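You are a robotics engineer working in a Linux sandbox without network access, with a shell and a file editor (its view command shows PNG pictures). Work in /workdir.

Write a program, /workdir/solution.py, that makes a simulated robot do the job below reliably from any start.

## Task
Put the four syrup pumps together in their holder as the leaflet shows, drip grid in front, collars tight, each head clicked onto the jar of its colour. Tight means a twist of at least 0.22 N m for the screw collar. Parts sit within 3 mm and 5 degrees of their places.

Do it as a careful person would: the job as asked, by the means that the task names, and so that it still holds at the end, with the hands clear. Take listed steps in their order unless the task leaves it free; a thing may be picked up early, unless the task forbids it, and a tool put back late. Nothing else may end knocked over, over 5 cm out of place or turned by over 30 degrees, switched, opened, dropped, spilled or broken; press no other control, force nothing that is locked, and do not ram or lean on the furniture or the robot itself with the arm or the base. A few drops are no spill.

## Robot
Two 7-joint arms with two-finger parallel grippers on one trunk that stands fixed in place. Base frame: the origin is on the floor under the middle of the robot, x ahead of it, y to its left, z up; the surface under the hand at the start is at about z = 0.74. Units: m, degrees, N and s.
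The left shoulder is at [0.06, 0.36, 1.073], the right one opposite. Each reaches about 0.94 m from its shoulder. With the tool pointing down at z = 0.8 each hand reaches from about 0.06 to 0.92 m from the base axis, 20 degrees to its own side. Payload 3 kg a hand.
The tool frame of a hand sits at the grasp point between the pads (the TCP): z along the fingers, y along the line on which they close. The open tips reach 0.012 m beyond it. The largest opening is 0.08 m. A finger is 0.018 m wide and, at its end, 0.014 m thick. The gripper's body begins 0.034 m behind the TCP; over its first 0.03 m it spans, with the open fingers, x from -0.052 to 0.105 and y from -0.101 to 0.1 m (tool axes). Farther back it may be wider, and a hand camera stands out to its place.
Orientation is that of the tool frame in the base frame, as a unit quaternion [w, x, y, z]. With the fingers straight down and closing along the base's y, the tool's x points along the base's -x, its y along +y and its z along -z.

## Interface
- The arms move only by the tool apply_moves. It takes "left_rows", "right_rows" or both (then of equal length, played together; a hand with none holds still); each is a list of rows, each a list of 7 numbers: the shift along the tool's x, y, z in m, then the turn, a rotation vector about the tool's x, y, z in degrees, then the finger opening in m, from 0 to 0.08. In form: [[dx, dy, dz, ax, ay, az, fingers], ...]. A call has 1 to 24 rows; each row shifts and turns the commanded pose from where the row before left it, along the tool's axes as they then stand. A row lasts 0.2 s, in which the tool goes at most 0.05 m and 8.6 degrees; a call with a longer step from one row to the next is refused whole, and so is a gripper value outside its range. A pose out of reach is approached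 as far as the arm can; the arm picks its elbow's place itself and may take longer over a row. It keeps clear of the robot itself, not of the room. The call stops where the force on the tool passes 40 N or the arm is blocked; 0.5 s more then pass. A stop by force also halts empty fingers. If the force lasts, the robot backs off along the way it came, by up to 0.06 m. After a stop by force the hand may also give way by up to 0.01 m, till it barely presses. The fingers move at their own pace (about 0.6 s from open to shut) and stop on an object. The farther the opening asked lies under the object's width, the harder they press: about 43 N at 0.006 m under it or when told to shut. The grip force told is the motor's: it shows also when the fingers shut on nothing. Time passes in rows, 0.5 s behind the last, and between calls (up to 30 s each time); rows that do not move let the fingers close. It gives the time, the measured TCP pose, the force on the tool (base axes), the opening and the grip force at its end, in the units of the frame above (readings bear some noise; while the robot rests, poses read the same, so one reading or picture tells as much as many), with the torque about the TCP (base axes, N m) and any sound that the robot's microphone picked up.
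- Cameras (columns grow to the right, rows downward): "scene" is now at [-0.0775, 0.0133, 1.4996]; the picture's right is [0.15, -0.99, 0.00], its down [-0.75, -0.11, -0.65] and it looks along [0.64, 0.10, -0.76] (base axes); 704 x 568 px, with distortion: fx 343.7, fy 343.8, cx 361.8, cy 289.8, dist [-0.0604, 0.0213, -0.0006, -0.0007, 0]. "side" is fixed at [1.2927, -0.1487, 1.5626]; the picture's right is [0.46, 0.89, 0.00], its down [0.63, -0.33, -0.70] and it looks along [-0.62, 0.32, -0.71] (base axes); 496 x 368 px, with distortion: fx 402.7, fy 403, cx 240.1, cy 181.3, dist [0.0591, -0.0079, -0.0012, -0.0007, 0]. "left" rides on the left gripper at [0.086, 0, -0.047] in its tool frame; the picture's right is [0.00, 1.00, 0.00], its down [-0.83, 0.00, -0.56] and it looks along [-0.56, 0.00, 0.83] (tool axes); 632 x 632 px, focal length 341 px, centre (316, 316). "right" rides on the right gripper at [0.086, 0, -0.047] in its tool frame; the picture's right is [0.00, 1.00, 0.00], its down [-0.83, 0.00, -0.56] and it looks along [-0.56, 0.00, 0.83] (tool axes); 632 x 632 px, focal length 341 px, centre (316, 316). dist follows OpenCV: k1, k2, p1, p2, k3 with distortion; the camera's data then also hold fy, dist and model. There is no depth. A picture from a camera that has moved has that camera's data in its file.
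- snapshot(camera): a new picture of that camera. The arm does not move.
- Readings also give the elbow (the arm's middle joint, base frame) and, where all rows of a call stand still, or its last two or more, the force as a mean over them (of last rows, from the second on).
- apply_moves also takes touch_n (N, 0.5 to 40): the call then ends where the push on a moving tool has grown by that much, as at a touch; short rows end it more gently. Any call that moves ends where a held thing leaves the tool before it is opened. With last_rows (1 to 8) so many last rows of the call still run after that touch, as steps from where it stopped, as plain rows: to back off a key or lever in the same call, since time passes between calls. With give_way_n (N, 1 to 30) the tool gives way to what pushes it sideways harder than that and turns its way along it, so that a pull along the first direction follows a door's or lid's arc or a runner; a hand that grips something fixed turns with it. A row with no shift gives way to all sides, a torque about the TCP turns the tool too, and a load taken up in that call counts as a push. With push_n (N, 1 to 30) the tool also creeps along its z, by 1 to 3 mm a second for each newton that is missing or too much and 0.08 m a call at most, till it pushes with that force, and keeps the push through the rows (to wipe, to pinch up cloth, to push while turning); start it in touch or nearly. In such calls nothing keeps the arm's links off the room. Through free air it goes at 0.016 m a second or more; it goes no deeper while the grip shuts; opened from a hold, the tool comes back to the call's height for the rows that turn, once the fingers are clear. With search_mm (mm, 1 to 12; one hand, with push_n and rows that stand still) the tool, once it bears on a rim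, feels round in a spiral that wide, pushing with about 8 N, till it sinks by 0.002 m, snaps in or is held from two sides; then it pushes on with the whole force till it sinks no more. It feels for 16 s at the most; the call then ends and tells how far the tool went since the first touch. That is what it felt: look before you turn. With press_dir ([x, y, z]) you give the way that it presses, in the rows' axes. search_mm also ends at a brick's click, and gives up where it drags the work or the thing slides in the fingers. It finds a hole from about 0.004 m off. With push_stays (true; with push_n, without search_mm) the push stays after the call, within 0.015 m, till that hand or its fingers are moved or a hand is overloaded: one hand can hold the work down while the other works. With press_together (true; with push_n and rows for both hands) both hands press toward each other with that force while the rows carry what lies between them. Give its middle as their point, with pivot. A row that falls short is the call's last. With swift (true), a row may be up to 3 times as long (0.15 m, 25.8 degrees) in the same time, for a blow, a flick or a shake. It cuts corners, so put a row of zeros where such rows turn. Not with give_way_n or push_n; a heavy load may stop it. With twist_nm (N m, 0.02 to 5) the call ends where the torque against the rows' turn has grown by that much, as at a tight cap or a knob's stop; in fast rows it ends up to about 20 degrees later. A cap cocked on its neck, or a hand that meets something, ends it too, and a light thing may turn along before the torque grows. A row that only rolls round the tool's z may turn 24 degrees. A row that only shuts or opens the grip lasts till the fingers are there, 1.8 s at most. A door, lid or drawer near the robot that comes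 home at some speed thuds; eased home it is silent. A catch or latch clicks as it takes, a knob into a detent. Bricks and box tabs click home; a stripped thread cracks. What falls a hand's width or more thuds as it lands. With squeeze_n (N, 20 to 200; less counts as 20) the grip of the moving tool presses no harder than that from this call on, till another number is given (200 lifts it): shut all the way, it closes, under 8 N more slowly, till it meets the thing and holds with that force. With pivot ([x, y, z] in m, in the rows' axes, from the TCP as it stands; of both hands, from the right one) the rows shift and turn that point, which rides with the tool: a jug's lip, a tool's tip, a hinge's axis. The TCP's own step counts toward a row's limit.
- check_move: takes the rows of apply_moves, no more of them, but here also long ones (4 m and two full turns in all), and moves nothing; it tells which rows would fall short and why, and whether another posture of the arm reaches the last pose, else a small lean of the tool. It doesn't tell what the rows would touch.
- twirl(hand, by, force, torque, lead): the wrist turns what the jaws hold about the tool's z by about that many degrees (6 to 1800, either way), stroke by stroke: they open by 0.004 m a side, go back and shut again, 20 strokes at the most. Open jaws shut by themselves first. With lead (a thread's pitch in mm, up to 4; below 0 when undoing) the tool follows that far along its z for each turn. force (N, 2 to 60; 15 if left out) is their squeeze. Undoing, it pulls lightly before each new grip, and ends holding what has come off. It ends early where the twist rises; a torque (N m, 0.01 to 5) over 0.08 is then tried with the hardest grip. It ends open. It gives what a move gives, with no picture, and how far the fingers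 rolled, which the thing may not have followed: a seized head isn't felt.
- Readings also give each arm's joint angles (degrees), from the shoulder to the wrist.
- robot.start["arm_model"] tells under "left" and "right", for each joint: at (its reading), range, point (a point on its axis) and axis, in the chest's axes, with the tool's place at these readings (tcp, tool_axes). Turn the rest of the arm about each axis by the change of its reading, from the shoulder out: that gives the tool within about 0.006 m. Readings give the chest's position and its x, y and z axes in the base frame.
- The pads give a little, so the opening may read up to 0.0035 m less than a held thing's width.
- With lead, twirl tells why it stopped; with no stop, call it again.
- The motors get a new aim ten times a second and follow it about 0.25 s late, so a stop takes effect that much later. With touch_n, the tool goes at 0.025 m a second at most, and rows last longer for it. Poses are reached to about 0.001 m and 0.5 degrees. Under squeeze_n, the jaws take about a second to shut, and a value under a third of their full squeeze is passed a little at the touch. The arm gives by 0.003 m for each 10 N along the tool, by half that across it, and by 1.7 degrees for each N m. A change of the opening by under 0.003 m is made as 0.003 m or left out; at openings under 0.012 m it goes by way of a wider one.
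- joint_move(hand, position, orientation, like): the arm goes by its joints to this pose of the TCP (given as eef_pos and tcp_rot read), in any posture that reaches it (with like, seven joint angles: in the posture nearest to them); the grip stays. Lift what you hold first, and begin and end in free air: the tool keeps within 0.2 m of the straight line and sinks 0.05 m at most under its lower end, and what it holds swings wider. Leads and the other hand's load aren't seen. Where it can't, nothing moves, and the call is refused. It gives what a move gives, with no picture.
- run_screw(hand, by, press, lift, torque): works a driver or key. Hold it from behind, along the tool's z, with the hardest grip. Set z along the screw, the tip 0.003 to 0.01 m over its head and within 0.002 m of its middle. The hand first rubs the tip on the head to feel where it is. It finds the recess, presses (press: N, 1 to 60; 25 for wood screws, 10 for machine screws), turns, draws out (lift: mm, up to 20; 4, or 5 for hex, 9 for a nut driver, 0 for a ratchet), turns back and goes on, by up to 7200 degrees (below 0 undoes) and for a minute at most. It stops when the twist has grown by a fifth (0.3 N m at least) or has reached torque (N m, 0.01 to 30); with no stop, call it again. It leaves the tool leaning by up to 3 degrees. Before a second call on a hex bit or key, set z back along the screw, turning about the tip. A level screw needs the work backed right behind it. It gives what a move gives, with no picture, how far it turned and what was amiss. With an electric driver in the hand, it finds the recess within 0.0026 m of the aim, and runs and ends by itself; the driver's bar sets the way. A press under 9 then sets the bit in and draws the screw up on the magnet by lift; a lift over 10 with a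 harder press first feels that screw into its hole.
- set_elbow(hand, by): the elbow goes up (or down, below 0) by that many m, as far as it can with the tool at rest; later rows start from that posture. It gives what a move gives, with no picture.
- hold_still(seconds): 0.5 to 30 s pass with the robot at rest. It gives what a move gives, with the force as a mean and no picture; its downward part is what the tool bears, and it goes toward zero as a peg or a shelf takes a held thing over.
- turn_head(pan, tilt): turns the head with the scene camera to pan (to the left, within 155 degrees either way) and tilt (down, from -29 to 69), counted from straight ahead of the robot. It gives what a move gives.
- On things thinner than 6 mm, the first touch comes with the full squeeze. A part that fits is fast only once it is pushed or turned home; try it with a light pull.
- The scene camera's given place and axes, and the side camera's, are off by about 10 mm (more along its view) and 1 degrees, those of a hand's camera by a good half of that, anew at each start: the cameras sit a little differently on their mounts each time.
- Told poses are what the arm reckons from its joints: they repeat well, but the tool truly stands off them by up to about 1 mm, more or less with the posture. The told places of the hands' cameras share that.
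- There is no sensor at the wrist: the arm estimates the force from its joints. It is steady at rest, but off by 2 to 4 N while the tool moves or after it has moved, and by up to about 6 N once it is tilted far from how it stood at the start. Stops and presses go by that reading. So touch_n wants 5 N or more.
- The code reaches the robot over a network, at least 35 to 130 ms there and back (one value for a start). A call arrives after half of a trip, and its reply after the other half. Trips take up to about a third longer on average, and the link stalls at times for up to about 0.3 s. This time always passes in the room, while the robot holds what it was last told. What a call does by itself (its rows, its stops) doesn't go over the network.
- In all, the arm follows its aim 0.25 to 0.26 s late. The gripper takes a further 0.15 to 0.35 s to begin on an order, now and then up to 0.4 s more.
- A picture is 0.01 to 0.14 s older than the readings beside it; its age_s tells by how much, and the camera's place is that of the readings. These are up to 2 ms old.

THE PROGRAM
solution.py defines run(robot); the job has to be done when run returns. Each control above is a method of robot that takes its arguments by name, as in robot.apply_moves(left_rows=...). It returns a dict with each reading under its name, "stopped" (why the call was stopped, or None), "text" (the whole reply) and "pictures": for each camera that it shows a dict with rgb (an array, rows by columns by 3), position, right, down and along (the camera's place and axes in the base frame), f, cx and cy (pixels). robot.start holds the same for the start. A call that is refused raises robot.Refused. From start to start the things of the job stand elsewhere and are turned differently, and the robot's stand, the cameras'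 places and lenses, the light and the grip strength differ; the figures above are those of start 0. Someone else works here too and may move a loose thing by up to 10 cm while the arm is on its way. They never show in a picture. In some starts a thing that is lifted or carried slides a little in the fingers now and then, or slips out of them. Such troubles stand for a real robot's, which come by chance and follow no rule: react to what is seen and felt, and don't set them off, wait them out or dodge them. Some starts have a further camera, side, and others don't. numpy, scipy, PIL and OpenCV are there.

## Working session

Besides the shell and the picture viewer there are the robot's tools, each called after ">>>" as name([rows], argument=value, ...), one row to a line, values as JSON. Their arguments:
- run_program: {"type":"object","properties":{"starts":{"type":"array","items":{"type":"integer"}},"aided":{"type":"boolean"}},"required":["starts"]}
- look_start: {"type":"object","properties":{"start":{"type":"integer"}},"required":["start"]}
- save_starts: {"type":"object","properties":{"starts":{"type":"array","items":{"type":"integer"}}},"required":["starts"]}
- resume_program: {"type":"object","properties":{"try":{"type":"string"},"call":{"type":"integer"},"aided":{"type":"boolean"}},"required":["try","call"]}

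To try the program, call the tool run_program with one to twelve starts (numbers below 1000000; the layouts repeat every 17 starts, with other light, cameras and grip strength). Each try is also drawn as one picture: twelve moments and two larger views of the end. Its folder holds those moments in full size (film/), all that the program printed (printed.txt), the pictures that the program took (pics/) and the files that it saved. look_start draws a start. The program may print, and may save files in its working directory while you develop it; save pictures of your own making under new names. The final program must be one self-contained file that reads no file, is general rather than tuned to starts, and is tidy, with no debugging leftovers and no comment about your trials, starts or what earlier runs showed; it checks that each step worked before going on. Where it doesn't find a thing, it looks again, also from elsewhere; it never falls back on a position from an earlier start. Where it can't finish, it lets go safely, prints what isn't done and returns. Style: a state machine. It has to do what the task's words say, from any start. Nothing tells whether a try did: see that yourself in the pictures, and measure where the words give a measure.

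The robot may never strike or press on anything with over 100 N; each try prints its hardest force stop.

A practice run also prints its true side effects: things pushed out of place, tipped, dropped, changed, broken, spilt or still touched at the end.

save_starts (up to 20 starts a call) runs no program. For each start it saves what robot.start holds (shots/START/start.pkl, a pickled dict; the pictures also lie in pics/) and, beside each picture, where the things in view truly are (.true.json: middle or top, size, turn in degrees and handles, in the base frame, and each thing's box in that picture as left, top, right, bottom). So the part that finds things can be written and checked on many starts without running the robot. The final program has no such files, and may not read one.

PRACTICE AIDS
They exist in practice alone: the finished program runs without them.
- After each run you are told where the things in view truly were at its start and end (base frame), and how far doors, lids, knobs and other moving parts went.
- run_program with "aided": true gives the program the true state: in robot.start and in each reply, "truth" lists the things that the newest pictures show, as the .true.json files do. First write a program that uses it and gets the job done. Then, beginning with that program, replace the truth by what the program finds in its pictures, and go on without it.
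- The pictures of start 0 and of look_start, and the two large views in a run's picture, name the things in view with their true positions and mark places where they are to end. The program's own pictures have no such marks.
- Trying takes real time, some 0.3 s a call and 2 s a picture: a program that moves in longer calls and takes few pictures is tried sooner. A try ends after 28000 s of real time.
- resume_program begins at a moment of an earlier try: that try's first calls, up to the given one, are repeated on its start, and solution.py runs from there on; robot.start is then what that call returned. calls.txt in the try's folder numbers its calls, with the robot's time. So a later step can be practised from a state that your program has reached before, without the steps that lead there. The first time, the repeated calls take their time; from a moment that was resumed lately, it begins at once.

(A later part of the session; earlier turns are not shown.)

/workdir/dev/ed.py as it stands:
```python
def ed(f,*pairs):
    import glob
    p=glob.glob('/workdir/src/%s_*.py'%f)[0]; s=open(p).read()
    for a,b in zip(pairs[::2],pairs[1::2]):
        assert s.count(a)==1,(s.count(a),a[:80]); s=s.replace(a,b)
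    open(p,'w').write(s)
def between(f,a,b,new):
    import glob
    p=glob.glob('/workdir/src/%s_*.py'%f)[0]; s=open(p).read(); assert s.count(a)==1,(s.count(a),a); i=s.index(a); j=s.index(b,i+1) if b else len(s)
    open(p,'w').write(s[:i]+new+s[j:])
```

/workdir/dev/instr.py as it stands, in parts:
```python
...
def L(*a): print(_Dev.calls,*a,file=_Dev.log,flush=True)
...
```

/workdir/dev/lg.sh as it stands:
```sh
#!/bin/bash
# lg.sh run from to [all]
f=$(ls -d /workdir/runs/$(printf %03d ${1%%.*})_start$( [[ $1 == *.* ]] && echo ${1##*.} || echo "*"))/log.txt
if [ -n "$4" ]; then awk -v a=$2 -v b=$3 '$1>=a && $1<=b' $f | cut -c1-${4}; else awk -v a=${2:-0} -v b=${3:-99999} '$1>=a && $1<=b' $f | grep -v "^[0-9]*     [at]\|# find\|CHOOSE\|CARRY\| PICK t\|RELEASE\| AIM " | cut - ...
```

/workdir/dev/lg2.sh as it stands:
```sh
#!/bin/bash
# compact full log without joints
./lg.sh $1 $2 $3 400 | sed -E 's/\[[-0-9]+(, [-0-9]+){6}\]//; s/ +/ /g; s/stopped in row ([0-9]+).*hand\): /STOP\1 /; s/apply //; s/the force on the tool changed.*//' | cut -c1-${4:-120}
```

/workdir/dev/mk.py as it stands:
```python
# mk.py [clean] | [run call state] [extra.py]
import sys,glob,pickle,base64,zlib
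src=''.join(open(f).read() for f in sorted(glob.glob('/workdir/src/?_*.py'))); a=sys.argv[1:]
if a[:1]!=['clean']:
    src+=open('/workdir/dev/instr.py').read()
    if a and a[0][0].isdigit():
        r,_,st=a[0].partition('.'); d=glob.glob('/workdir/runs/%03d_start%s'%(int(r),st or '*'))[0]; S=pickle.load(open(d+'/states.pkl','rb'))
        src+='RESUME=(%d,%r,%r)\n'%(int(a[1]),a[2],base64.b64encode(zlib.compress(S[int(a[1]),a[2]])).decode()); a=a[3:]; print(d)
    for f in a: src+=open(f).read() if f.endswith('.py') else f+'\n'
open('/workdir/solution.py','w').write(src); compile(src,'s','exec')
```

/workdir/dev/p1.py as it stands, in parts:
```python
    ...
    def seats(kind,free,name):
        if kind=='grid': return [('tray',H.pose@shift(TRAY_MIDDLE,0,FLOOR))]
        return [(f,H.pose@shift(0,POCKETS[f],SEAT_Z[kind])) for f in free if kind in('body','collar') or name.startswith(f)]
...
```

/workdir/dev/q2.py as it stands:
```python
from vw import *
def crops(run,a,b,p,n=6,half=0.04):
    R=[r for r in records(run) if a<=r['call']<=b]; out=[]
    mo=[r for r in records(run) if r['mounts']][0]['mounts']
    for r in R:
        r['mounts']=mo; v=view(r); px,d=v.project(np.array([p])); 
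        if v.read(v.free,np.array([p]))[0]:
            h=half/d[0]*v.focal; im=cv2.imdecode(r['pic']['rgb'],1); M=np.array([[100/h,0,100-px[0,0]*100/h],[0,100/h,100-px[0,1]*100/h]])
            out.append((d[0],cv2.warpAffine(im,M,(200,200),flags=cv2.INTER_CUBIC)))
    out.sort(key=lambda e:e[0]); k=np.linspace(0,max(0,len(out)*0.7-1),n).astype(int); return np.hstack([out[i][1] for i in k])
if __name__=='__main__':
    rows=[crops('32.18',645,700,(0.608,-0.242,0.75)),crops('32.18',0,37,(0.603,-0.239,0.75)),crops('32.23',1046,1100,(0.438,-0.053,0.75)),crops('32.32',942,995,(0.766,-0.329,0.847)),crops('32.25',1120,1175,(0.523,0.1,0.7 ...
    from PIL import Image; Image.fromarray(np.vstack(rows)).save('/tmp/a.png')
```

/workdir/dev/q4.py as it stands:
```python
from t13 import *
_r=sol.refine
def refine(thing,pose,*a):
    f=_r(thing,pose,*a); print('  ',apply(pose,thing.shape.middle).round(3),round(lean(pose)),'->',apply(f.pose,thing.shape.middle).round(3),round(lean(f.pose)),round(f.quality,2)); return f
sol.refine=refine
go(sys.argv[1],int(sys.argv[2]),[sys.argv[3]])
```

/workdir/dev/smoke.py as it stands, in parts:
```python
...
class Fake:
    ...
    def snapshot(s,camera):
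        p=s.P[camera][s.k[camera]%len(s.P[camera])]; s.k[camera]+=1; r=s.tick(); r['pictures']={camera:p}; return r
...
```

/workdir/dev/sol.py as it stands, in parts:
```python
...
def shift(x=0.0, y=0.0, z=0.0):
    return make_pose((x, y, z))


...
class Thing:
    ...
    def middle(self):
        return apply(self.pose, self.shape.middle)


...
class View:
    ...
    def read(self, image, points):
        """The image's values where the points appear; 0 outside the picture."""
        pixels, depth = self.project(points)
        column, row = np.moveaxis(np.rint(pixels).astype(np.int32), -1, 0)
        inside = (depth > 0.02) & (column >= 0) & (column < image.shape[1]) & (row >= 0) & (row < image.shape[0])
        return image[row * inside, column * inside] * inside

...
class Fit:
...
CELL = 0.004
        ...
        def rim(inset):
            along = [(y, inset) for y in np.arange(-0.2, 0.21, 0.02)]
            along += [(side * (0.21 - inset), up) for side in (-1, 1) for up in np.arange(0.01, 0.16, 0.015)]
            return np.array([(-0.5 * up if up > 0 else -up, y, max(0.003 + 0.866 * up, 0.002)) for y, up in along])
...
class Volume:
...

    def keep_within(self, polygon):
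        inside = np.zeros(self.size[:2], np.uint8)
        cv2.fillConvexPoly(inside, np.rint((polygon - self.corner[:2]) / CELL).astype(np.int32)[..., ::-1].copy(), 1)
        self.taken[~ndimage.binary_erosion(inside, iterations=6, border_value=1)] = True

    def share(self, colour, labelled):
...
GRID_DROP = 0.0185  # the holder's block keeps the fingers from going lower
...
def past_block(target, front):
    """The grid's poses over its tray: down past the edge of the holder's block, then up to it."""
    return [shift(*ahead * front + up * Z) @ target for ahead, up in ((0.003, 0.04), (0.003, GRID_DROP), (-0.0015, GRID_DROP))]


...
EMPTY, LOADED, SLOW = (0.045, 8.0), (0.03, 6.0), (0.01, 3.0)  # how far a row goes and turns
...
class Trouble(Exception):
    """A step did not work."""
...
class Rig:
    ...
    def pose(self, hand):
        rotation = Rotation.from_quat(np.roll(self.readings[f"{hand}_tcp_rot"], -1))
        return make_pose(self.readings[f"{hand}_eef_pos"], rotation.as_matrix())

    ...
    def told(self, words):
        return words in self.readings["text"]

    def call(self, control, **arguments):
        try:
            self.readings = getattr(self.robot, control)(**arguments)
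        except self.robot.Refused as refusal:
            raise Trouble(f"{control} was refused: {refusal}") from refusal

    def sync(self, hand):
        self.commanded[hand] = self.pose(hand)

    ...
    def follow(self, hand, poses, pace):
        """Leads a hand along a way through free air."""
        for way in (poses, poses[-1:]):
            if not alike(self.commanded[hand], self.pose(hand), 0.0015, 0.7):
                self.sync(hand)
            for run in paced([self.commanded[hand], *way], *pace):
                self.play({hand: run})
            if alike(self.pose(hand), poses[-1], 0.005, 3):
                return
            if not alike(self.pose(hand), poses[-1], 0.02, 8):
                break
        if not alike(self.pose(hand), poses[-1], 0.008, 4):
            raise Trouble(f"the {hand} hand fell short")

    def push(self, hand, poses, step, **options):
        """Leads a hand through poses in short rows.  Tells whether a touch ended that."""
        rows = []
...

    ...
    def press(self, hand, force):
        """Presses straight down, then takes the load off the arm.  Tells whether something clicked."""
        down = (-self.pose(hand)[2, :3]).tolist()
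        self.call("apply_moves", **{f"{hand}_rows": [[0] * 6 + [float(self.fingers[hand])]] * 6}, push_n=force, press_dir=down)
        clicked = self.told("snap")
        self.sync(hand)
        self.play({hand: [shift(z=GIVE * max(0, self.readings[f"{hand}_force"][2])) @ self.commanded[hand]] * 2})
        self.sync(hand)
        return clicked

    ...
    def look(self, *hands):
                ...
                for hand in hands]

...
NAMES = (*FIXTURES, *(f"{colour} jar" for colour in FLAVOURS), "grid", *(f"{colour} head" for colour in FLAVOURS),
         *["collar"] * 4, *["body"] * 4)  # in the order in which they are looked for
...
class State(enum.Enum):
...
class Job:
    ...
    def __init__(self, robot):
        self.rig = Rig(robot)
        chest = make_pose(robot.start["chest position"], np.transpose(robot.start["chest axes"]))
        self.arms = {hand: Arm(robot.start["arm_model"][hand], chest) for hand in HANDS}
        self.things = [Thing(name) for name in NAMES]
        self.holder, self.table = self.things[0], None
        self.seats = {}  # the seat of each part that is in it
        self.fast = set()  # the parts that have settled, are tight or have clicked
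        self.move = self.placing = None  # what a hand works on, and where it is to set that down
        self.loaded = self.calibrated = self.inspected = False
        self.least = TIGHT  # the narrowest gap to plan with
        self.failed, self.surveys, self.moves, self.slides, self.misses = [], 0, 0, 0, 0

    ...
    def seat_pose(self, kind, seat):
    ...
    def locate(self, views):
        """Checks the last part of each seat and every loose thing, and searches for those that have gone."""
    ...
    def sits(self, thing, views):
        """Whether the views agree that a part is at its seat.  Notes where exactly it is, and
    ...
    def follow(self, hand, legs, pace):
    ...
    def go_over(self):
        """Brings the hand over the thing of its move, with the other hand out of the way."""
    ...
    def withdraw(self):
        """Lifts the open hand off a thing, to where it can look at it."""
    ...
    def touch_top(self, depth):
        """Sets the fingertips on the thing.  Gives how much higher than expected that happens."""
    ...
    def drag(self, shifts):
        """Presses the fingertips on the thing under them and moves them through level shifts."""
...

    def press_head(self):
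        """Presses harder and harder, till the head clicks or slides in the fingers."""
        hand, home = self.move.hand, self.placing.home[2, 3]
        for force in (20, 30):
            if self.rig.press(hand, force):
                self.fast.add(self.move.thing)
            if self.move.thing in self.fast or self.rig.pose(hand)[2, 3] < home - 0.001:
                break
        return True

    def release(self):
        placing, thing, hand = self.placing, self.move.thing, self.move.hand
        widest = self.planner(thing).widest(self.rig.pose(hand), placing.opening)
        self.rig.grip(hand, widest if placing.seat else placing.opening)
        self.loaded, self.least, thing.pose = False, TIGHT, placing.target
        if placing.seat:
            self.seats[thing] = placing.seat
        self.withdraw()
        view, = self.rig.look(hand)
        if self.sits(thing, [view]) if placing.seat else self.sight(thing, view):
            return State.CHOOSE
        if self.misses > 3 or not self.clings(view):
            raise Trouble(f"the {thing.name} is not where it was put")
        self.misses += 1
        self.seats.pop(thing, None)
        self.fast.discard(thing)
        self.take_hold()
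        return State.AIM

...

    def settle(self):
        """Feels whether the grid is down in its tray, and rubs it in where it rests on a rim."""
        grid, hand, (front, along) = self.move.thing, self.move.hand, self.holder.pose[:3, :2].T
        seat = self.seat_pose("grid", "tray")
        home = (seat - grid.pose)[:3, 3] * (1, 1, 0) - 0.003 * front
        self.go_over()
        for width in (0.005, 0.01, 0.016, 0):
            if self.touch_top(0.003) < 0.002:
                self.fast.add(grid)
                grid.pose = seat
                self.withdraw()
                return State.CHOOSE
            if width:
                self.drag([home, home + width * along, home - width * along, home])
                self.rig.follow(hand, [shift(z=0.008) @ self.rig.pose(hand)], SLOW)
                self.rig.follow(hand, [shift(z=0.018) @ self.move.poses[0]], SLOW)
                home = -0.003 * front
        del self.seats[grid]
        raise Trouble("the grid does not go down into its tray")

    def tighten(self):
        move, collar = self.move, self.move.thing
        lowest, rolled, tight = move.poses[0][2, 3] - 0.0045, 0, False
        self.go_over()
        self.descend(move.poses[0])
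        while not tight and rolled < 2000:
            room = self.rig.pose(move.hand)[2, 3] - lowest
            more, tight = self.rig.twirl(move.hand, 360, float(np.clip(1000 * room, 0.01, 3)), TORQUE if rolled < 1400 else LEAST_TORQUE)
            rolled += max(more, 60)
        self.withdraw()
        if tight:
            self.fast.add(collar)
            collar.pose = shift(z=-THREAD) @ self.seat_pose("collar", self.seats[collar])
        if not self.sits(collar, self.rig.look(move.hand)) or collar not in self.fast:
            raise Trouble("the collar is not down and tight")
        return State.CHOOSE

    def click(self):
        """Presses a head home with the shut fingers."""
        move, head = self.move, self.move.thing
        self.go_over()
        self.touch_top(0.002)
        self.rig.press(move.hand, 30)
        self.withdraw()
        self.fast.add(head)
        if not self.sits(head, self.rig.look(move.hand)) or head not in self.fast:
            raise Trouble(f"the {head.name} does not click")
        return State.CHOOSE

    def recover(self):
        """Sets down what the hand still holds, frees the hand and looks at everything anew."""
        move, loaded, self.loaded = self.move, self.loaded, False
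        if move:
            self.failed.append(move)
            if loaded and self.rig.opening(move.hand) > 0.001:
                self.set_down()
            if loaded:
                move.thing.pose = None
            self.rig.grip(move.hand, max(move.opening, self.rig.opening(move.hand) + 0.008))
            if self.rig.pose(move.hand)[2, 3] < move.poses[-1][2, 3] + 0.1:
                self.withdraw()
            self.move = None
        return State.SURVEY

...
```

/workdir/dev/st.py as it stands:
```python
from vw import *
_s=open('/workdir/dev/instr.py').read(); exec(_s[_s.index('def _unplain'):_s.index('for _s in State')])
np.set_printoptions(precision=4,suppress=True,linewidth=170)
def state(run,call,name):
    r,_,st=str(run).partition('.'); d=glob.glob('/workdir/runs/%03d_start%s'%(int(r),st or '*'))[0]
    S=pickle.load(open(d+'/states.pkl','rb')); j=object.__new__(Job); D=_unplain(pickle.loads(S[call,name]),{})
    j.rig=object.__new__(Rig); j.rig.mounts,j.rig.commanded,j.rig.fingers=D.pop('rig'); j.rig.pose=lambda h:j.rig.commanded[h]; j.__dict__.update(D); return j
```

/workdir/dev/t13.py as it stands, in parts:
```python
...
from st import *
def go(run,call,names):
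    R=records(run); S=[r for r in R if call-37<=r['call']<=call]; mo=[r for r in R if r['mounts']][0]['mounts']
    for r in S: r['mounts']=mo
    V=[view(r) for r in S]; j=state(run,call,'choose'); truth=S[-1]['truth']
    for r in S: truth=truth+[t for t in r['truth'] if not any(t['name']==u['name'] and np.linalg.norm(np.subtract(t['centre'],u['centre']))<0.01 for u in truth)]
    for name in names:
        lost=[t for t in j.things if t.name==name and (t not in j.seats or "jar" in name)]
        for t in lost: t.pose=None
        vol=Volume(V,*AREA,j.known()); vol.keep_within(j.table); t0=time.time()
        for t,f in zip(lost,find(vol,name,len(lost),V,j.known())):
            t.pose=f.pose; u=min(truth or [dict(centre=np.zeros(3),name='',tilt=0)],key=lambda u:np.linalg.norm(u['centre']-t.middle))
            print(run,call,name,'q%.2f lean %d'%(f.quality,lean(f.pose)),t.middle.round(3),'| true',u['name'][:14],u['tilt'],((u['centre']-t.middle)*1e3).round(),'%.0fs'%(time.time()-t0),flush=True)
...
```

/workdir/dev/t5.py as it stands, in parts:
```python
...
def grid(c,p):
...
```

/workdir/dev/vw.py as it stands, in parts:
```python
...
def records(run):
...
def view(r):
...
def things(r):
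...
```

View /tmp/a.png

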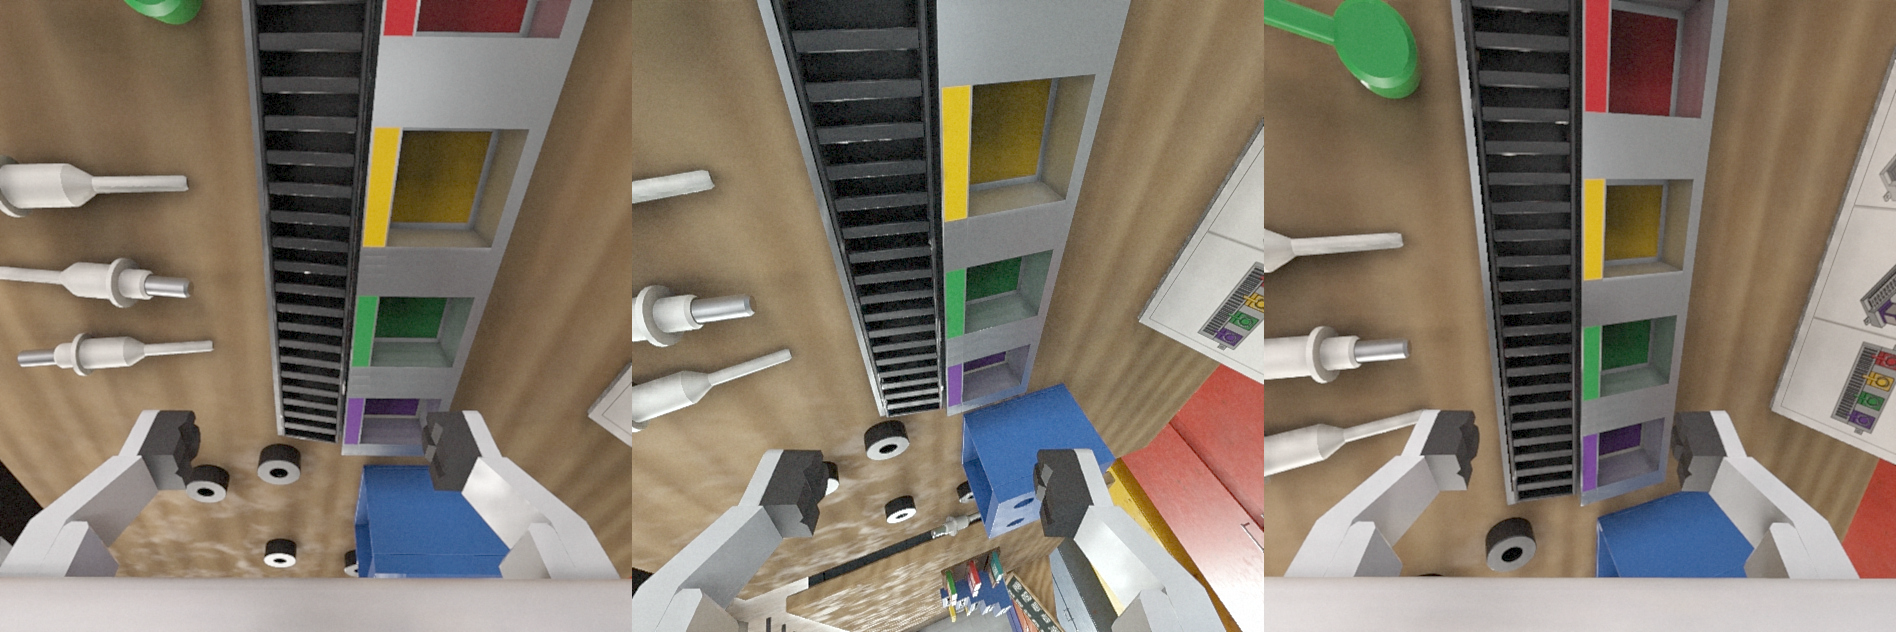

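```bash
cd /workdir/dev; cat > x3.py <<'E'
def HOOK(j):
    def G(tag):
        r=j.rig.robot.snapshot(camera='scene_') if 0 else j.rig.robot._r.snapshot(camera='scene')
        L('  G',tag,j.rig.pose(j.move.hand)[:3,3].round(4),j.rig.readings[j.move.hand+'_force'],[(t['centre'],t['yaw'],t['tilt'],t['foot_top_z']) for t in r['truth'] if 'grid' in t['name']],[(t['centre'],t['yaw'],t['tilt'],t['foot_top_z']) for t in j.rig.robot._r.snapshot(camera=j.move.hand)['truth'] if 'grid' in t['name']])
    def settle():
        hand=j.move.hand; front,along=j.holder.pose[:3,:2].T
        j.go_over(); G('over'); L(j.touch_top(0.003)); G('touch')
        p=shift(z=-0.003)@j.rig.pose(hand)
        for by in (-0.003*front,-0.003*front+0.01*along,-0.003*front-0.01*along,-0.003*front,0.003*front, 0.003*front+0.01*along,0.003*front-0.01*along):
            j.rig.push(hand,[shift(*by)@p],0.0015); G(by.round(3))
        j.withdraw(); G('end')
        return State.END
    j.settle=settle
E
python mk.py 33.40 155 settle x3.py
```

```text
/workdir/runs/033_start40
```

>>> resume_program(try="runs/033_start40", call=155, aided=true)

```text
start 40: the program ran to its end; ended at 294 s after 34 calls; force stops 0; side effects: none; picture: runs/034_start40/film.png
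truly, at the start (base frame, m): drip grid middle [0.772, 0.135, 0.75], turned -97.0 degrees; strawberry syrup jar middle [0.765, 0.403, 0.792], turned 167.0 degrees; pump body middle [0.627, -0.102, 0.753], turned -91.0 degrees; pineapple syrup jar middle [0.679, 0.377, 0.792], turned -89.0 degrees; pump body middle [0.579, 0.074, 0.756], turned 159.0 degrees; mint syrup jar middle [0.767, 0.5, 0.792], turned -75.0 degrees; pump body middle [0.787, -0.353, 0.752], turned -115.0 degrees; grape syrup jar middle [0.677, 0.497, 0.792], turned -70.0 degrees; pump body middle [0.552, -0.044, 0.763], turned -39.0 degrees; screw collar middle [0.553, -0.132, 0.749], turned -127.0 degrees; red pump head middle [0.453, 0.302, 0.754], turned -67.0 degrees; screw collar middle [0.473, -0.17, 0.749], turned -117.0 degrees; yellow pump head middle [0.579, 0.565, 0.754], turned -88.0 degrees; screw collar middle [0.543, -0.345, 0.749], turned -102.0 degrees; green pump head middle [0.499, 0.233, 0.754], turned -103.0 degrees; screw collar middle [0.655, -0.376, 0.749], turned -94.0 degrees
truly, at the end (base frame, m): drip grid middle [0.583, 0.099, 0.754], turned -90.0 degrees; strawberry syrup jar middle [0.765, 0.403, 0.792], turned 167.0 degrees; pump body middle [0.444, 0.141, 0.752], turned -88.0 degrees; pineapple syrup jar middle [0.679, 0.377, 0.792], turned -89.0 degrees; pump body middle [0.439, 0.081, 0.752], turned 57.0 degrees; mint syrup jar middle [0.767, 0.5, 0.792], turned -75.0 degrees; pump body middle [0.641, -0.52, 0.752], turned -123.0 degrees; grape syrup jar middle [0.677, 0.497, 0.792], turned -70.0 degrees; pump body middle [0.439, 0.02, 0.752], turned -123.0 degrees; screw collar middle [0.553, -0.132, 0.749], turned -127.0 degrees; red pump head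 middle [0.453, 0.302, 0.754], turned -67.0 degrees; screw collar middle [0.473, -0.17, 0.749], turned -117.0 degrees; yellow pump head middle [0.579, 0.565, 0.754], turned -88.0 degrees; screw collar middle [0.543, -0.345, 0.749], turned -102.0 degrees; green pump head middle [0.499, 0.233, 0.754], turned -103.0 degrees; screw collar middle [0.655, -0.376, 0.749], turned -94.0 degrees
Not done: red jar not fitted, yellow jar not fitted, green jar not fitted, purple jar not fitted, body not fitted, body not fitted, body not fitted, body not fitted, collar not fitted, collar not fitted, collar not fitted, collar not fitted, red head not fitted, yellow head not fitted, green head not fitted, purple head not fitted, grid not fast
calls 169 t 294 real 40 cpu 2
```

```bash
cd /workdir/dev; grep " G " ../runs/034_start40/log.txt | sed -E 's/ +/ /g' | cut -c1-190; grep "find holder" ../runs/033_start{34,35,36,37,38,39,40,41,42,43}/log.txt | cut -c9-90
```

```text
158 G over [0.5856 0.1001 0.8896] [-0.3, -1.3, 0.5] [([0.585, 0.099, 0.758], -90.0, 10, [0.744, 0.772])] [([0.585, 0.099, 0.758], -90.0, 10, [0.744, 0.772])]
161 G touch [0.5866 0.1002 0.7806] [0.7, 0.5, 1.5] [([0.585, 0.099, 0.758], -90.0, 9, [0.744, 0.772])] [([0.585, 0.099, 0.758], -90.0, 9, [0.744, 0.772])]
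162 G [ 0.003 0. -0. ] [0.588 0.101 0.7807] [-4.6, -0.2, 7.6] [([0.586, 0.1, 0.758], -90.0, 10, [0.744, 0.772])] [([0.586, 0.1, 0.758], -90.0, 10, [0.744, 0.772])]
163 G [ 0.003 -0.01 0. ] [0.5885 0.0927 0.781 ] [-0.9, 4.6, 8.8] [([0.586, 0.099, 0.758], -90.0, 10, [0.744, 0.772])] [([0.586, 0.099, 0.758], -90.0, 10, [0.744, 0.772])]
164 G [ 0.003 0.01 -0. ] [0.59 0.1081 0.7812] [-1.5, -7.2, 10.5] [([0.586, 0.101, 0.758], -90.0, 10, [0.744, 0.772])] [([0.586, 0.101, 0.758], -90.0, 10, [0.744, 0.772])]
165 G [ 0.003 0. -0. ] [0.589 0.1027 0.7813] [-0.6, 4.3, 7.0] [([0.585, 0.099, 0.758], -90.0, 10, [0.744, 0.772])] [([0.585, 0.099, 0.758], -90.0, 10, [0.744, 0.772])]
166 G [-0.003 -0. 0. ] [0.5825 0.0998 0.7771] [0.1, 0.0, 1.5] [([0.583, 0.099, 0.754], -90.0, 0, [0.744, 0.764])] [([0.583, 0.099, 0.754], -90.0, 0, [0.744, 0.764])]
167 G [-0.003 -0.01 0. ] [0.5834 0.0907 0.7784] [1.0, 1.4, 1.3] [([0.583, 0.099, 0.754], -90.0, 0, [0.744, 0.764])] [([0.583, 0.099, 0.754], -90.0, 0, [0.744, 0.764])]
168 G [-0.003 0.01 0. ] [0.5831 0.1096 0.7776] [-0.5, 0.1, 0.9] [([0.583, 0.099, 0.754], -90.0, 0, [0.744, 0.764])] [([0.583, 0.099, 0.754], -90.0, 0, [0.744, 0.764])]
169 G end [0.5827 0.11 0.8904] [0.9, -0.1, 0.0] [([0.583, 0.099, 0.754], -90.0, 0, [0.744, 0.764])] [([0.583, 0.099, 0.754], -90.0, 0, [0.744, 0.764])]
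033_start34/log.txt:37   # find holder [(0.88, 0.756, 0.1, 0.74, 0)]
033_start35/log.txt:37   # find holder [(0.84, 0.705, -0.001, 0.74, 0)]
033_start36/log.txt:37   # find holder [(0.88, 0.655, 0.051, 0.74, 0)]
033_start37/log.txt:37   # find holder [(0.88, 0.655, 0.05, 0.74, 0)]
033_start38/log.txt:37   # find holder [(0.89, 0.656, -0.051, 0.74, 0)]
033_start39/log.txt:37   # find holder [(0.84, 0.656, 0.151, 0.74, 0)]
033_start40/log.txt:37   # find holder [(0.85, 0.656, 0.101, 0.74, 0)]
033_start41/log.txt:37   # find holder [(0.88, 0.656, 0.05, 0.74, 0)]
033_start42/log.txt:37   # find holder [(0.88, 0.645, 0.05, 0.74, 0)]
033_start43/log.txt:37   # find holder [(0.77, 0.656, 0.149, 0.74, 0)]
```

```bash
cd /workdir/dev; cat > e10.py <<'E'
from ed import *
ed('e','(0.003, GRID_DROP), (-0.0015, GRID_DROP))]','(0.003, GRID_DROP), (0, GRID_DROP))]','down past the edge of the holder\'s block, then up to it.','down past the edge of the holder\'s block, then toward it.')
between('g','    def settle(self):','    def tighten(self):','''    def settle(self):
        """Feels whether the grid is down in its tray, and rubs it in where it rests on a rim."""
        grid, hand, (front, along) = self.move.thing, self.move.hand, self.holder.pose[:3, :2].T
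        seat = self.seat_pose("grid", "tray")
        home = (seat - grid.pose)[:3, 3] * (1, 1, 0)
        self.go_over()
        for wide, long in ((0.003, 0.004), (0.004, 0.008), (0.005, 0.016), (0.004, 0.006), (0, 0)):
            if self.touch_top(0.003) < 0.002:
                self.fast.add(grid)
                grid.pose = seat
                self.withdraw()
                return State.CHOOSE
            if wide:
                self.drag([home + step * long * along + side * wide * front for step in (0, 1, -1, 0) for side in (0, 1, -1, 0)])
                self.rig.follow(hand, [shift(z=0.008) @ self.rig.pose(hand)], SLOW)
                self.rig.follow(hand, [shift(z=0.018) @ self.move.poses[0]], SLOW)
                home = np.zeros(3)
        raise Trouble("the grid does not go down into its tray")

''')
ed('f','''        self.call("apply_moves", **{f"{hand}_rows": [[0] * 6 + [float(self.fingers[hand])]] * 6}, push_n=force, press_dir=down)''',
'''        self.call("apply_moves", **{f"{hand}_rows": [[0] * 6 + [float(self.fingers[hand])]] * 10}, push_n=force, press_dir=down)''',
'''        self.sync(hand)
        return clicked
''','''        self.sync(hand)
        return clicked or self.told("snap")
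''')
E
python e10.py; cat > x3.py <<'E'
def HOOK(j):
    def G(tag):
        L('  G',tag,[(t['name'][:6],t['centre'],t['yaw'],t['tilt'],t['foot_top_z']) for t in j.rig.robot._r.snapshot(camera='scene')['truth'] if 'head' in t['name']])
    G('before'); j.fast.discard([t for t in j.things if t.name=='green head'][0])
    def survey(): G('after'); return State.END
    c=j.click
    def click(): r=c(); G('after'); return State.END
    j.click=click
E
python mk.py 33.41 593 choose x3.py
```

```text
/workdir/runs/033_start41
```

>>> resume_program(try="runs/033_start41", call=593, aided=true)

```text
start 41: the program ran to its end; ended at 1381 s after 13 calls; force stops 0; side effects: none; picture: runs/035_start41/film.png
truly, at the start (base frame, m): drip grid middle [0.752, 0.006, 0.75], turned -89.0 degrees; strawberry syrup jar middle [0.79, 0.235, 0.792], turned 72.0 degrees; pump body middle [0.49, 0.014, 0.752], turned 167.0 degrees; pineapple syrup jar middle [0.77, 0.318, 0.792], turned -83.0 degrees; pump body middle [0.467, -0.26, 0.752], turned 116.0 degrees; mint syrup jar middle [0.801, 0.475, 0.792], turned -53.0 degrees; pump body middle [0.833, -0.025, 0.752], turned -17.0 degrees; grape syrup jar middle [0.684, 0.404, 0.792], turned -92.0 degrees; pump body middle [0.828, -0.31, 0.752], turned 17.0 degrees; screw collar middle [0.573, -0.152, 0.749], turned 69.0 degrees; red pump head middle [0.474, 0.289, 0.754], turned -54.0 degrees; screw collar middle [0.593, -0.309, 0.749], turned 27.0 degrees; yellow pump head middle [0.464, 0.447, 0.754], turned -63.0 degrees; screw collar middle [0.524, -0.433, 0.749], turned 147.0 degrees; green pump head middle [0.628, 0.295, 0.754], turned -81.0 degrees; screw collar middle [0.605, -0.393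, 0.749], turned -89.0 degrees
truly, at the end (base frame, m): drip grid middle [0.585, 0.049, 0.754], turned -90.0 degrees; strawberry syrup jar middle [0.655, 0.185, 0.796], turned 91.0 degrees; pump body middle [0.655, 0.005, 0.825], turned -166.0 degrees; pineapple syrup jar middle [0.655, 0.094, 0.796], turned -89.0 degrees; pump body middle [0.655, -0.085, 0.825], turned -131.0 degrees; mint syrup jar middle [0.655, 0.006, 0.796], turned -90.0 degrees; pump body middle [0.655, 0.185, 0.825], turned -93.0 degrees; grape syrup jar middle [0.655, -0.086, 0.796], turned -89.0 degrees; pump body middle [0.656, 0.094, 0.825], turned 98.0 degrees; screw collar middle [0.655, -0.086, 0.844], turned 60.0 degrees; red pump head middle [0.633, 0.185, 0.894], turned -90.0 degrees; screw collar middle [0.655, 0.185, 0.844], turned 25.0 degrees; yellow pump head middle [0.634, 0.094, 0.894], turned -90.0 degrees; screw collar middle [0.655, 0.094, 0.844], turned 147.0 degrees; green pump head middle [0.633, 0.005, 0.894], turned -90.0 degrees; screw collar middle [0.655, 0.006, 0.844], turned -92.0 degrees
The four pumps stand finished in their holder.
calls 604 t 1381 real 25 cpu 2
```

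```bash
cd /workdir/dev; ./lg2.sh 35.41 593 610 330
```

```text
593 G before [('red pu', [0.633, 0.185, 0.894], -90.0, 2, [0.878, 0.909]), ('yellow', [0.634, 0.094, 0.894], -90.0, 0, [0.88, 0.908]), ('green ', [0.633, 0.005, 0.896], -90.0, 3, [0.879, 0.912])]
593 CHOOSE t1353
593 plan CLICK right green head [0.656 0.005 0.92 ] lean0 c0.0 cpu0
593 CLICK t1353 right green head
594 l 22 [0.5811, 0.5597, 1.1331] [0.7, -0.9, 0.4] 0.0557 
595 r 13 [0.6162, -0.2772, 1.0609] [-0.4, -0.6, 0.9] 0.0 
596 r 13 [0.6554, 0.0056, 0.9908] [-1.2, -0.7, 0.7] 0.0 
597 r 14 T8 [0.6551, 0.0057, 0.9357] [0.4, 0.3, 3.0] 0.0 
598 r 19 T6 [0.6547, 0.0059, 0.9217] [-0.1, 0.5, 3.1] 0.0 STOP19 
599 r 10 [0.657, 0.0058, 0.9205] [-6.0, -4.2, 29.7] 0.0 
600 r 2 [0.6582, 0.0061, 0.9203] [1.9, -1.5, 16.5] 0.0 
601 r 9 [0.6559, 0.0058, 0.9815] [-0.1, -1.0, -1.1] 0.0 
602 r 3 [0.6582, 0.0056, 0.9895] [0.6, 0.3, -0.3] 0.0 
604 # sits green head q0.95 n131 [ 1.5 1.6 -0.7] [ 0.5 0.6 -0.5] err [-0. -0.9 0.7]
604 G after [('red pu', [0.633, 0.185, 0.894], -90.0, 2, [0.878, 0.909]), ('yellow', [0.634, 0.094, 0.894], -90.0, 0, [0.88, 0.908]), ('green ', [0.633, 0.005, 0.894], -90.0, 0, [0.879, 0.908])]
```

```bash
cd /workdir/dev; cat > e10.py <<'E'
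from ed import *
between('g','    def press_head(self):','    def release(self):','''    def press_head(self):
        """Presses harder and harder, till the head clicks or slides in the fingers."""
        hand, home = self.move.hand, self.placing.home[2, 3]
        for force in (20, 30):
            if self.rig.press(hand, force):
                self.clicked.add(self.move.thing)
            if self.move.thing in self.clicked or self.rig.pose(hand)[2, 3] < home - 0.001:
                break
        return True

''')
between('g','    def click(self):','    def recover(self):','''    def click(self):
        """Presses on a head with the shut fingers: lightly to set it straight, or hard if it has yet to click."""
        move, head = self.move, self.move.thing
        self.go_over()
        self.touch_top(0.002)
        self.rig.press(move.hand, 15 if head in self.clicked else 30)
        self.clicked.discard(head)
        self.withdraw()
        self.fast.add(head)
        if not self.sits(head, self.rig.look(move.hand)) or head not in self.fast:
            raise Trouble(f"the {head.name} does not click")
        return State.CHOOSE

''')
ed('g','''        self.fast = set()  # the parts that have settled, are tight or have clicked
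''','''        self.fast = set()  # the parts that have settled, are tight or are pressed home
        self.clicked = set()  # the heads that were heard to click as they were put on
''','''        self.seats.pop(thing, None)
        self.fast.discard(thing)
''','''        self.seats.pop(thing, None)
''')
E
python e10.py; grep -B3 "force on the tool [^c]\|passed" ../runs/033_start37/log.txt | sed -E 's/\[[-0-9]+(, [-0-9]+){6}\]//; s/ +/ /g' | cut -c1-200 | head; grep -n "stopped" ../runs/033_start37/log.txt | grep -v "changed" | cut -c1-250; ./lg.sh 33.34 | grep -v "# sight\|# check\|# aim\|# watch\|FIT t\|# sits" | awk '$1>150 && $1<330' | head -30
```

```text
154 FIT t270 left yellow jar
155 apply l 5 [0.6617, 0.0879, 0.8663] [1.8, 1.8, -1.2] 0.056 
156 apply l 5 T8 [0.6616, 0.0883, 0.8546] [2.5, 2.1, -0.9] 0.056 
157 apply l 22 T30 [0.6608, 0.0859, 0.8514] [2.5, 1.5, -2.0] 0.0555 stopped in row 13 (left hand): the force on the tool passed its limit 
160:157     apply l 22 T30 [0.6608, 0.0859, 0.8514] [2.5, 1.5, -2.0] 0.0555 [22, 38, 4, 96, -6, 52, -61] stopped in row 13 (left hand): the force on the tool passed its limit 
421:375     twirl r 0  [0.6544, -0.0847, 0.8608] [0.7, 0.3, 0.0] 0.0657 [11, 34, 15, 103, -12, 43, -35] fingers rolled: 11.0 stopped: the twist at the wrist rose to the torque asked for
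487:425     twirl r 0  [0.6542, 0.0052, 0.86] [0.8, 0.4, -0.4] 0.0653 [18, 42, 16, 91, -15, 49, -35] fingers rolled: 2.0 stopped: the twist at the wrist rose to the torque asked for
525:456     twirl r 0  [0.6543, 0.0953, 0.8608] [0.3, 0.7, 0.1] 0.0652 [28, 51, 14, 74, -14, 57, -19] fingers rolled: 8.0 stopped: the twist at the wrist rose to the torque asked for
596:510     twirl l 0  [0.6536, 0.185, 0.8614] [1.5, 1.8, -1.9] 0.0645 [-4, 30, 21, 111, -16, 41, -77] fingers rolled: 11.0 stopped: the twist at the wrist rose to the torque asked for
163   plan PICK right body [ 0.691 -0.004  0.782] lean16 c1.7 [23.  6. 16.] skew0 None c2.2 cpu2
188   plan PICK left grid [0.845 0.101 0.766] lean21 c3.8 [ 0.  0. 26.] skew0 tray c4.8 cpu1
190     joint r 0  [0.5807, -0.5586, 1.1325] [0.9, -1.8, 0.3] 0.0128 [25, -1, -46, 110, -1, 70, -20]
204     set_e l 0  [0.6852, 0.0994, 0.8213] [1.0, -1.3, -0.1] 0.0499 [2, 40, 20, 106, 12, 26, -85]
215   plan SETTLE right grid [0.685 0.1   0.776] lean0 c0.0 cpu0
215 SETTLE t365 right grid
222   plan PICK left yellow jar [0.787 0.358 0.82 ] lean0 c0.0 [ 0.  0. 80.] skew0 yellow c0.1 cpu1
225     joint r 0  [0.5795, -0.5599, 1.1301] [-0.1, -1.9, 0.4] 0.0398 [20, -1, -41, 110, 0, 70, -21]
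250   plan PICK left purple jar [0.795 0.478 0.82 ] lean0 c0.0 [ 0.  0. 80.] skew0 purple c0.5 cpu1
276   plan PICK left red jar [0.874 0.318 0.821] lean10 c0.4 [ 0.  0. 81.] skew0 red c0.6 cpu1
301 SURVEY t516
```

```bash
cd /workdir/dev; grep "# find\|TROUBLE\|SURVEY" ../runs/033_start34/log.txt | cut -c1-140 | head -40;  grep "# find\|TROUBLE\|SURVEY" ../runs/033_start35/log.txt | awk '$1>37' | cut -c1-140 | head -30
```

```text
0 SURVEY t0
37   # find holder [(0.88, 0.756, 0.1, 0.74, 0)]
37   # find leaflet [(0.93, 0.961, 0.152, 0.74, 0)]
37   # find stand [(0.98, 0.805, -0.21, 0.74, 0)]
37   # find red jar [(0.72, 0.874, 0.318, 0.74, 0)]
37   # find yellow jar [(0.8, 0.787, 0.358, 0.74, 0)]
37   # find green jar []
37   # find purple jar [(0.73, 0.794, 0.478, 0.74, 0)]
37   # find grid [(0.76, 0.845, 0.101, 0.74, 0)]
37   # find red head [(0.93, 0.656, 0.422, 0.74, 0)]
37   # find yellow head [(0.86, 0.801, 0.583, 0.74, 0)]
37   # find green head [(0.91, 0.678, 0.339, 0.74, 0)]
37   # find purple head [(0.84, 0.639, 0.515, 0.74, 0)]
37   # find collar [(0.98, 0.584, -0.036, 0.74, 0), (0.97, 0.613, -0.13, 0.74, 0), (0.94, 0.597, -0.285, 0.74, 0), (0.94, 0.678, -0.25, 0.74
37   # find body [(0.87, 0.832, -0.006, 0.772, 82), (0.87, 0.476, -0.156, 0.753, 83), (0.79, 0.688, 0.227, 0.759, 87), (0.79, 0.697, 0.009, 
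74   # find green jar []
111   # find green jar []
301 SURVEY t516
339   # find green jar []
376   # find green jar []
413   # find green jar [(0.66, 0.901, 0.532, 0.74, 3)]
740 !!! TROUBLE the collar does not go home
745 SURVEY t1528
783   # find collar [(0.94, 0.542, 0.241, 0.74, 0)]
941 SURVEY t1899
119 !!! TROUBLE the fingers met something
121 SURVEY t225
159   # find grid [(0.75, 0.788, 0.005, 0.74, 0)]
266 !!! TROUBLE the hand was stopped: stopped in row 4 (left hand): the held thing left the tool; the commanded pose is now the measured one
268 SURVEY t446
306   # find green jar [(0.74, 0.82, 0.369, 0.767, 90)]
397 !!! TROUBLE the hand was stopped: stopped in row 6 (left hand): the held thing left the tool; the commanded pose is now the measured one
399 SURVEY t653
437   # find body [(0.81, 0.47, -0.107, 0.753, 83)]
504 !!! TROUBLE the hand was stopped: stopped in row 6 (right hand): the held thing left the tool; the commanded pose is now the measured on
506 SURVEY t828
544   # find body [(0.9, 0.417, 0.056, 0.754, 83)]
882 SURVEY t1774
```

```bash
cd /workdir/dev; python - <<'E'
import re
s=open('t13.py').read()
s=s.replace("def go(run,call,names):","def go(run,call,names,at=None):").replace("j=state(run,call,'choose')","j=state(run,at or call,'choose')").replace("truth=S[-1]['truth']","truth=S[-1]['truth'] or []").replace("for t in r['truth'] if","for t in r['truth'] or [] if")
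open('t13.py','w').write(s)
s=open('q4.py').read().replace("[sys.argv[3]])","[sys.argv[3]],int(sys.argv[4]) if sys.argv[4:] else None)"); open('q4.py','w').write(s)
E
python q4.py 33.34 37 "green jar" 111; python - <<'E'
from q2 import *
from st import *
j=state('33.34',111,'choose'); print(j.table.reshape(-1,2).round(2).tolist())
from PIL import Image; Image.fromarray(crops('33.34',0,37,(0.899,0.531,0.79),7,0.12)).save('/tmp/a.png')
E
```

```text
   [ 1.068 -0.104  0.792] 0 -> [ 1.066 -0.11   0.792] 0 0.03
   [ 1.064 -0.092  0.792] 0 -> [ 1.065 -0.085  0.792] 0 0.05
   [0.72  0.076 0.792] 0 -> [0.723 0.077 0.792] 0 0.02
   [0.86  0.504 0.792] 0 -> [0.86  0.505 0.774] 178 0.39
   [0.696 0.076 0.792] 0 -> [0.695 0.073 0.792] 0 0.03
   [0.692 0.088 0.792] 0 -> [0.689 0.096 0.792] 0 0.04
   [0.76  0.056 0.792] 180 -> [0.748 0.052 0.792] 180 0.08
   [0.756 0.044 0.792] 180 -> [0.762 0.048 0.78 ] 84 0.14
   [0.748 0.056 0.792] 180 -> [0.746 0.054 0.792] 180 0.09
   [0.737 0.041 0.768] 90 -> [0.744 0.043 0.732] 88 0.65
   [0.772 0.056 0.792] 180 -> [0.748 0.052 0.792] 180 0.09
   [0.741 0.079 0.768] 90 -> [0.738 0.052 0.703] 142 0.52
   [0.736 0.053 0.789] 132 -> [0.754 0.044 0.717] 89 0.75
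   [0.734 0.053 0.794] 154 -> [0.753 0.082 0.718] 89 0.79
   [0.855 0.524 0.874] 154 -> [0.882 0.537 0.865] 164 0.25
   [0.781 0.055 0.77 ] 110 -> [0.753 0.071 0.748] 111 0.18
   [0.776 0.077 0.766] 110 -> [0.766 0.056 0.748] 144 0.26
   [0.856 0.54  0.862] 110 -> [0.892 0.545 0.843] 124 0.25
[[1.0800000429153442, -0.07999999821186066], [0.8299999833106995, 0.7300000190734863], [0.8100000023841858, 0.7400000095367432], [0.7400000095367432, 0.75], [0.46000000834465027, 0.75], [0.38999998569488525, 0.7400000095367432], [0.3799999952316284, 0.7400000095367432], [0.36000001430511475, 0.7200000286102295], [0.3499999940395355, -0.5], [0.36000001430511475, -0.5199999809265137], [0.36000001430511475, -0.5299999713897705], [0.3700000047683716, -0.5400000214576721], [0.5799999833106995, -0.5799999833106995], [0.8399999737739563, -0.6200000047683716], [0.9800000190734863, -0.6299999952316284], [1.0099999904632568, -0.6299999952316284], [1.0199999809265137, -0.6200000047683716], [1.0499999523162842, -0.6000000238418579], [1.059999942779541, -0.5799999833106995], [1.0800000429153442, -0.5299999713897705]]
```

View /tmp/a.png

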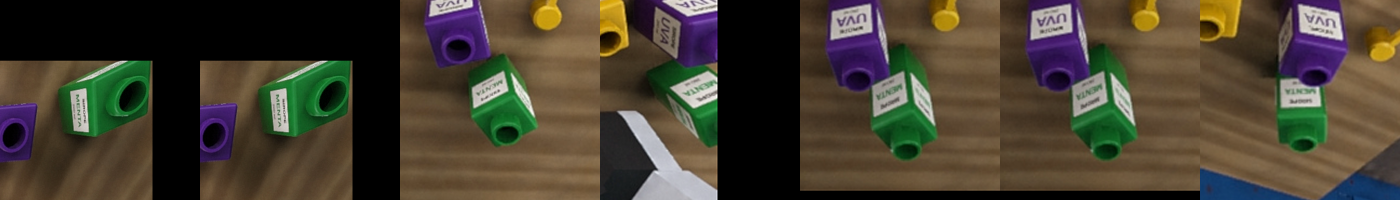

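```bash
cd /workdir/dev; cat > e10.py <<'E'
from ed import *
ed('d','''    def keep_within(self, polygon):
        inside = np.zeros(self.size[:2], np.uint8)
        cv2.fillConvexPoly(inside, np.rint((polygon - self.corner[:2]) / CELL).astype(np.int32)[..., ::-1].copy(), 1)
''','''    def keep_within(self, polygon):
        """Leaves out what lies beyond the rectangle round a polygon."""
        inside, corners = np.zeros(self.size[:2], np.uint8), cv2.boxPoints(cv2.minAreaRect(polygon))
        cv2.fillConvexPoly(inside, np.rint((corners - self.corner[:2]) / CELL).astype(np.int32)[:, ::-1].copy(), 1)
''')
E
python e10.py; cat > t14.py <<'E'
# replay first survey of runs, compare with what the run itself found
from st import *
for run in sys.argv[1:]:
    R=records(run); S=[r for r in R if r['call']<=37]; mo=[r for r in R if r['mounts']][0]['mounts']
    for r in S: r['mounts']=mo
    V=[view(r) for r in S]; t0=time.time()
    j=object.__new__(Job); j.things=[Thing(n) for n in NAMES]; j.holder=j.things[0]; j.table=None; j.seats={}; j.fast=set()
    Q=[]; _f=sol.find
    def find(vol,name,*a):
        r=_f(vol,name,*a); Q.extend((name,f.quality) for f in r); return r
    sol.find=find; j.locate(V); sol.find=_f
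    ref=[Thing(n,p) for n,p in [r for r in R if r['call']>37 and r['state']!='survey'][0]['things'] if p is not None]
    bad=[(t.name,None if t.pose is None else t.middle.round(3)) for t in j.things if t.pose is None or min([np.linalg.norm(t.middle-u.middle) for u in ref if u.name==t.name]+[1])>0.003]
    print(run,'%.0fs'%(time.time()-t0),'diff',bad,'minq',{k:round(min(q for n,q in Q if n.endswith(k)),2) for k in('jar','head','collar','body','grid')},'rect',cv2.boxPoints(cv2.minAreaRect(j.table)).round(2).astype(float).round(2).tolist(),flush=True)
E
(python t14.py 33.34 33.35 33.36 33.37 33.38 33.39 28.8 28.9 28.15 > /tmp/o1 2>&1 & python t14.py 33.40 33.41 33.42 33.43 28.12 28.13 28.14 32.32 > /tmp/o2 2>&1; wait); cat /tmp/o1 /tmp/o2 | tr -d "'" | sed 's/, /,/g'
```

```text
33.34 29s diff [(green jar,array([0.899,0.531,0.792]))] minq {jar: 0.62,head: 0.85,collar: 0.94,body: 0.78,grid: 0.75} rect [[0.35,-0.63],[1.08,-0.63],[1.08,0.75],[0.36,0.75]]
33.35 36s diff [] minq {jar: 0.61,head: 0.92,collar: 0.79,body: 0.79,grid: 0.77} rect [[0.3,-0.66],[1.08,-0.66],[1.09,0.64],[0.31,0.64]]
33.36 29s diff [] minq {jar: 0.54,head: 0.84,collar: 0.93,body: 0.78,grid: 0.8} rect [[0.2,-0.65],[1.08,-0.67],[1.12,0.7],[0.24,0.72]]
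33.37 27s diff [] minq {jar: 0.64,head: 0.82,collar: 0.85,body: 0.76,grid: 0.74} rect [[0.25,-0.6],[1.08,-0.6],[1.08,0.7],[0.25,0.7]]
33.38 36s diff [(purple jar,None)] minq {jar: 0.7,head: 0.87,collar: 0.87,body: 0.8,grid: 0.77} rect [[0.25,-0.78],[1.08,-0.78],[1.08,0.6],[0.25,0.6]]
33.39 30s diff [] minq {jar: 0.55,head: 0.77,collar: 0.88,body: 0.81,grid: 0.82} rect [[0.25,-0.58],[1.08,-0.58],[1.08,0.8],[0.25,0.8]]
28.8 35s diff [] minq {jar: 0.66,head: 0.85,collar: 0.82,body: 0.72,grid: 0.88} rect [[0.21,-0.6],[1.04,-0.6],[1.04,0.78],[0.21,0.78]]
28.9 32s diff [(green jar,None)] minq {jar: 0.64,head: 0.85,collar: 0.8,body: 0.78,grid: 0.73} rect [[0.24,-0.53],[1.08,-0.53],[1.08,0.8],[0.24,0.8]]
28.15 36s diff [] minq {jar: 0.58,head: 0.89,collar: 0.85,body: 0.83,grid: 0.78} rect [[0.3,0.64],[0.3,-0.66],[1.08,-0.66],[1.08,0.64]]
33.40 34s diff [] minq {jar: 0.54,head: 0.83,collar: 0.92,body: 0.76,grid: 0.9} rect [[0.2,-0.8],[1.08,-0.8],[1.08,0.8],[0.2,0.8]]
33.41 20s diff [] minq {jar: 0.69,head: 0.87,collar: 0.91,body: 0.84,grid: 0.82} rect [[0.25,-0.68],[1.08,-0.68],[1.08,0.7],[0.25,0.7]]
33.42 33s diff [] minq {jar: 0.58,head: 0.81,collar: 0.89,body: 0.7,grid: 0.85} rect [[0.22,-0.6],[1.05,-0.6],[1.05,0.77],[0.22,0.77]]
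33.43 31s diff [(green jar,None)] minq {jar: 0.65,head: 0.8,collar: 0.77,body: 0.79,grid: 0.75} rect [[0.25,-0.6],[1.08,-0.6],[1.08,0.8],[0.25,0.8]]
28.12 35s diff [] minq {jar: 0.66,head: 0.83,collar: 0.9,body: 0.77,grid: 0.8} rect [[0.24,-0.59],[1.08,-0.59],[1.09,0.79],[0.25,0.8]]
28.13 26s diff [] minq {jar: 0.7,head: 0.86,collar: 0.91,body: 0.79,grid: 0.81} rect [[0.3,-0.7],[1.08,-0.7],[1.08,0.65],[0.3,0.65]]
28.14 29s diff [] minq {jar: 0.75,head: 0.78,collar: 0.88,body: 0.75,grid: 0.77} rect [[0.22,-0.7],[1.05,-0.7],[1.05,0.73],[0.22,0.73]]
32.32 33s diff [] minq {jar: 0.6,head: 0.89,collar: 0.88,body: 0.9,grid: 0.79} rect [[0.2,-0.74],[1.08,-0.74],[1.08,0.66],[0.2,0.66]]
```

```bash
cd /workdir/dev; grep "find purple jar" ../runs/033_start38/log.txt | head -2;  python q4.py 33.38 37 "purple jar" | head -8; grep "find green jar" ../runs/033_start43/log.txt | head -3; python q4.py 33.43 37 "green jar" $(grep -m1 CHOOSE ../runs/033_start43/log.txt | cut -d' ' -f1) | head -8
```

```text
37   # find purple jar [(0.65, 0.695, 0.321, 0.74, 0)]
   [0.696 0.328 0.792] 0 -> [0.695 0.321 0.776] 180 0.75
   [0.708 0.328 0.792] 0 -> [0.695 0.321 0.776] 180 0.75
   [0.696 0.316 0.792] 0 -> [0.695 0.321 0.776] 180 0.75
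   [0.696 0.34  0.792] 0 -> [0.695 0.321 0.776] 180 0.75
   [0.684 0.328 0.792] 0 -> [0.695 0.321 0.776] 180 0.75
   [0.708 0.316 0.792] 0 -> [0.695 0.321 0.776] 180 0.75
   [0.704 0.324 0.792] 180 -> [0.695 0.321 0.792] 180 0.37
   [0.689 0.327 0.768] 90 -> [0.683 0.326 0.786] 178 0.25
37   # find green jar [(0.54, 0.763, 0.516, 0.739, 0)]
   [0.764 0.524 0.792] 0 -> [0.763 0.516 0.791] 0 0.6
   [0.776 0.524 0.792] 0 -> [0.762 0.516 0.791] 0 0.6
   [0.764 0.512 0.792] 0 -> [0.763 0.516 0.775] 180 0.58
   [0.768 0.536 0.792] 0 -> [0.765 0.519 0.792] 0 0.23
   [0.752 0.524 0.792] 0 -> [0.763 0.516 0.791] 0 0.6
   [0.776 0.512 0.792] 0 -> [0.767 0.508 0.792] 0 0.22
33.43 37 green jar q0.60 lean 0 [0.762 0.516 0.791] | true  0 [-762. -516. -791.] 6s
```

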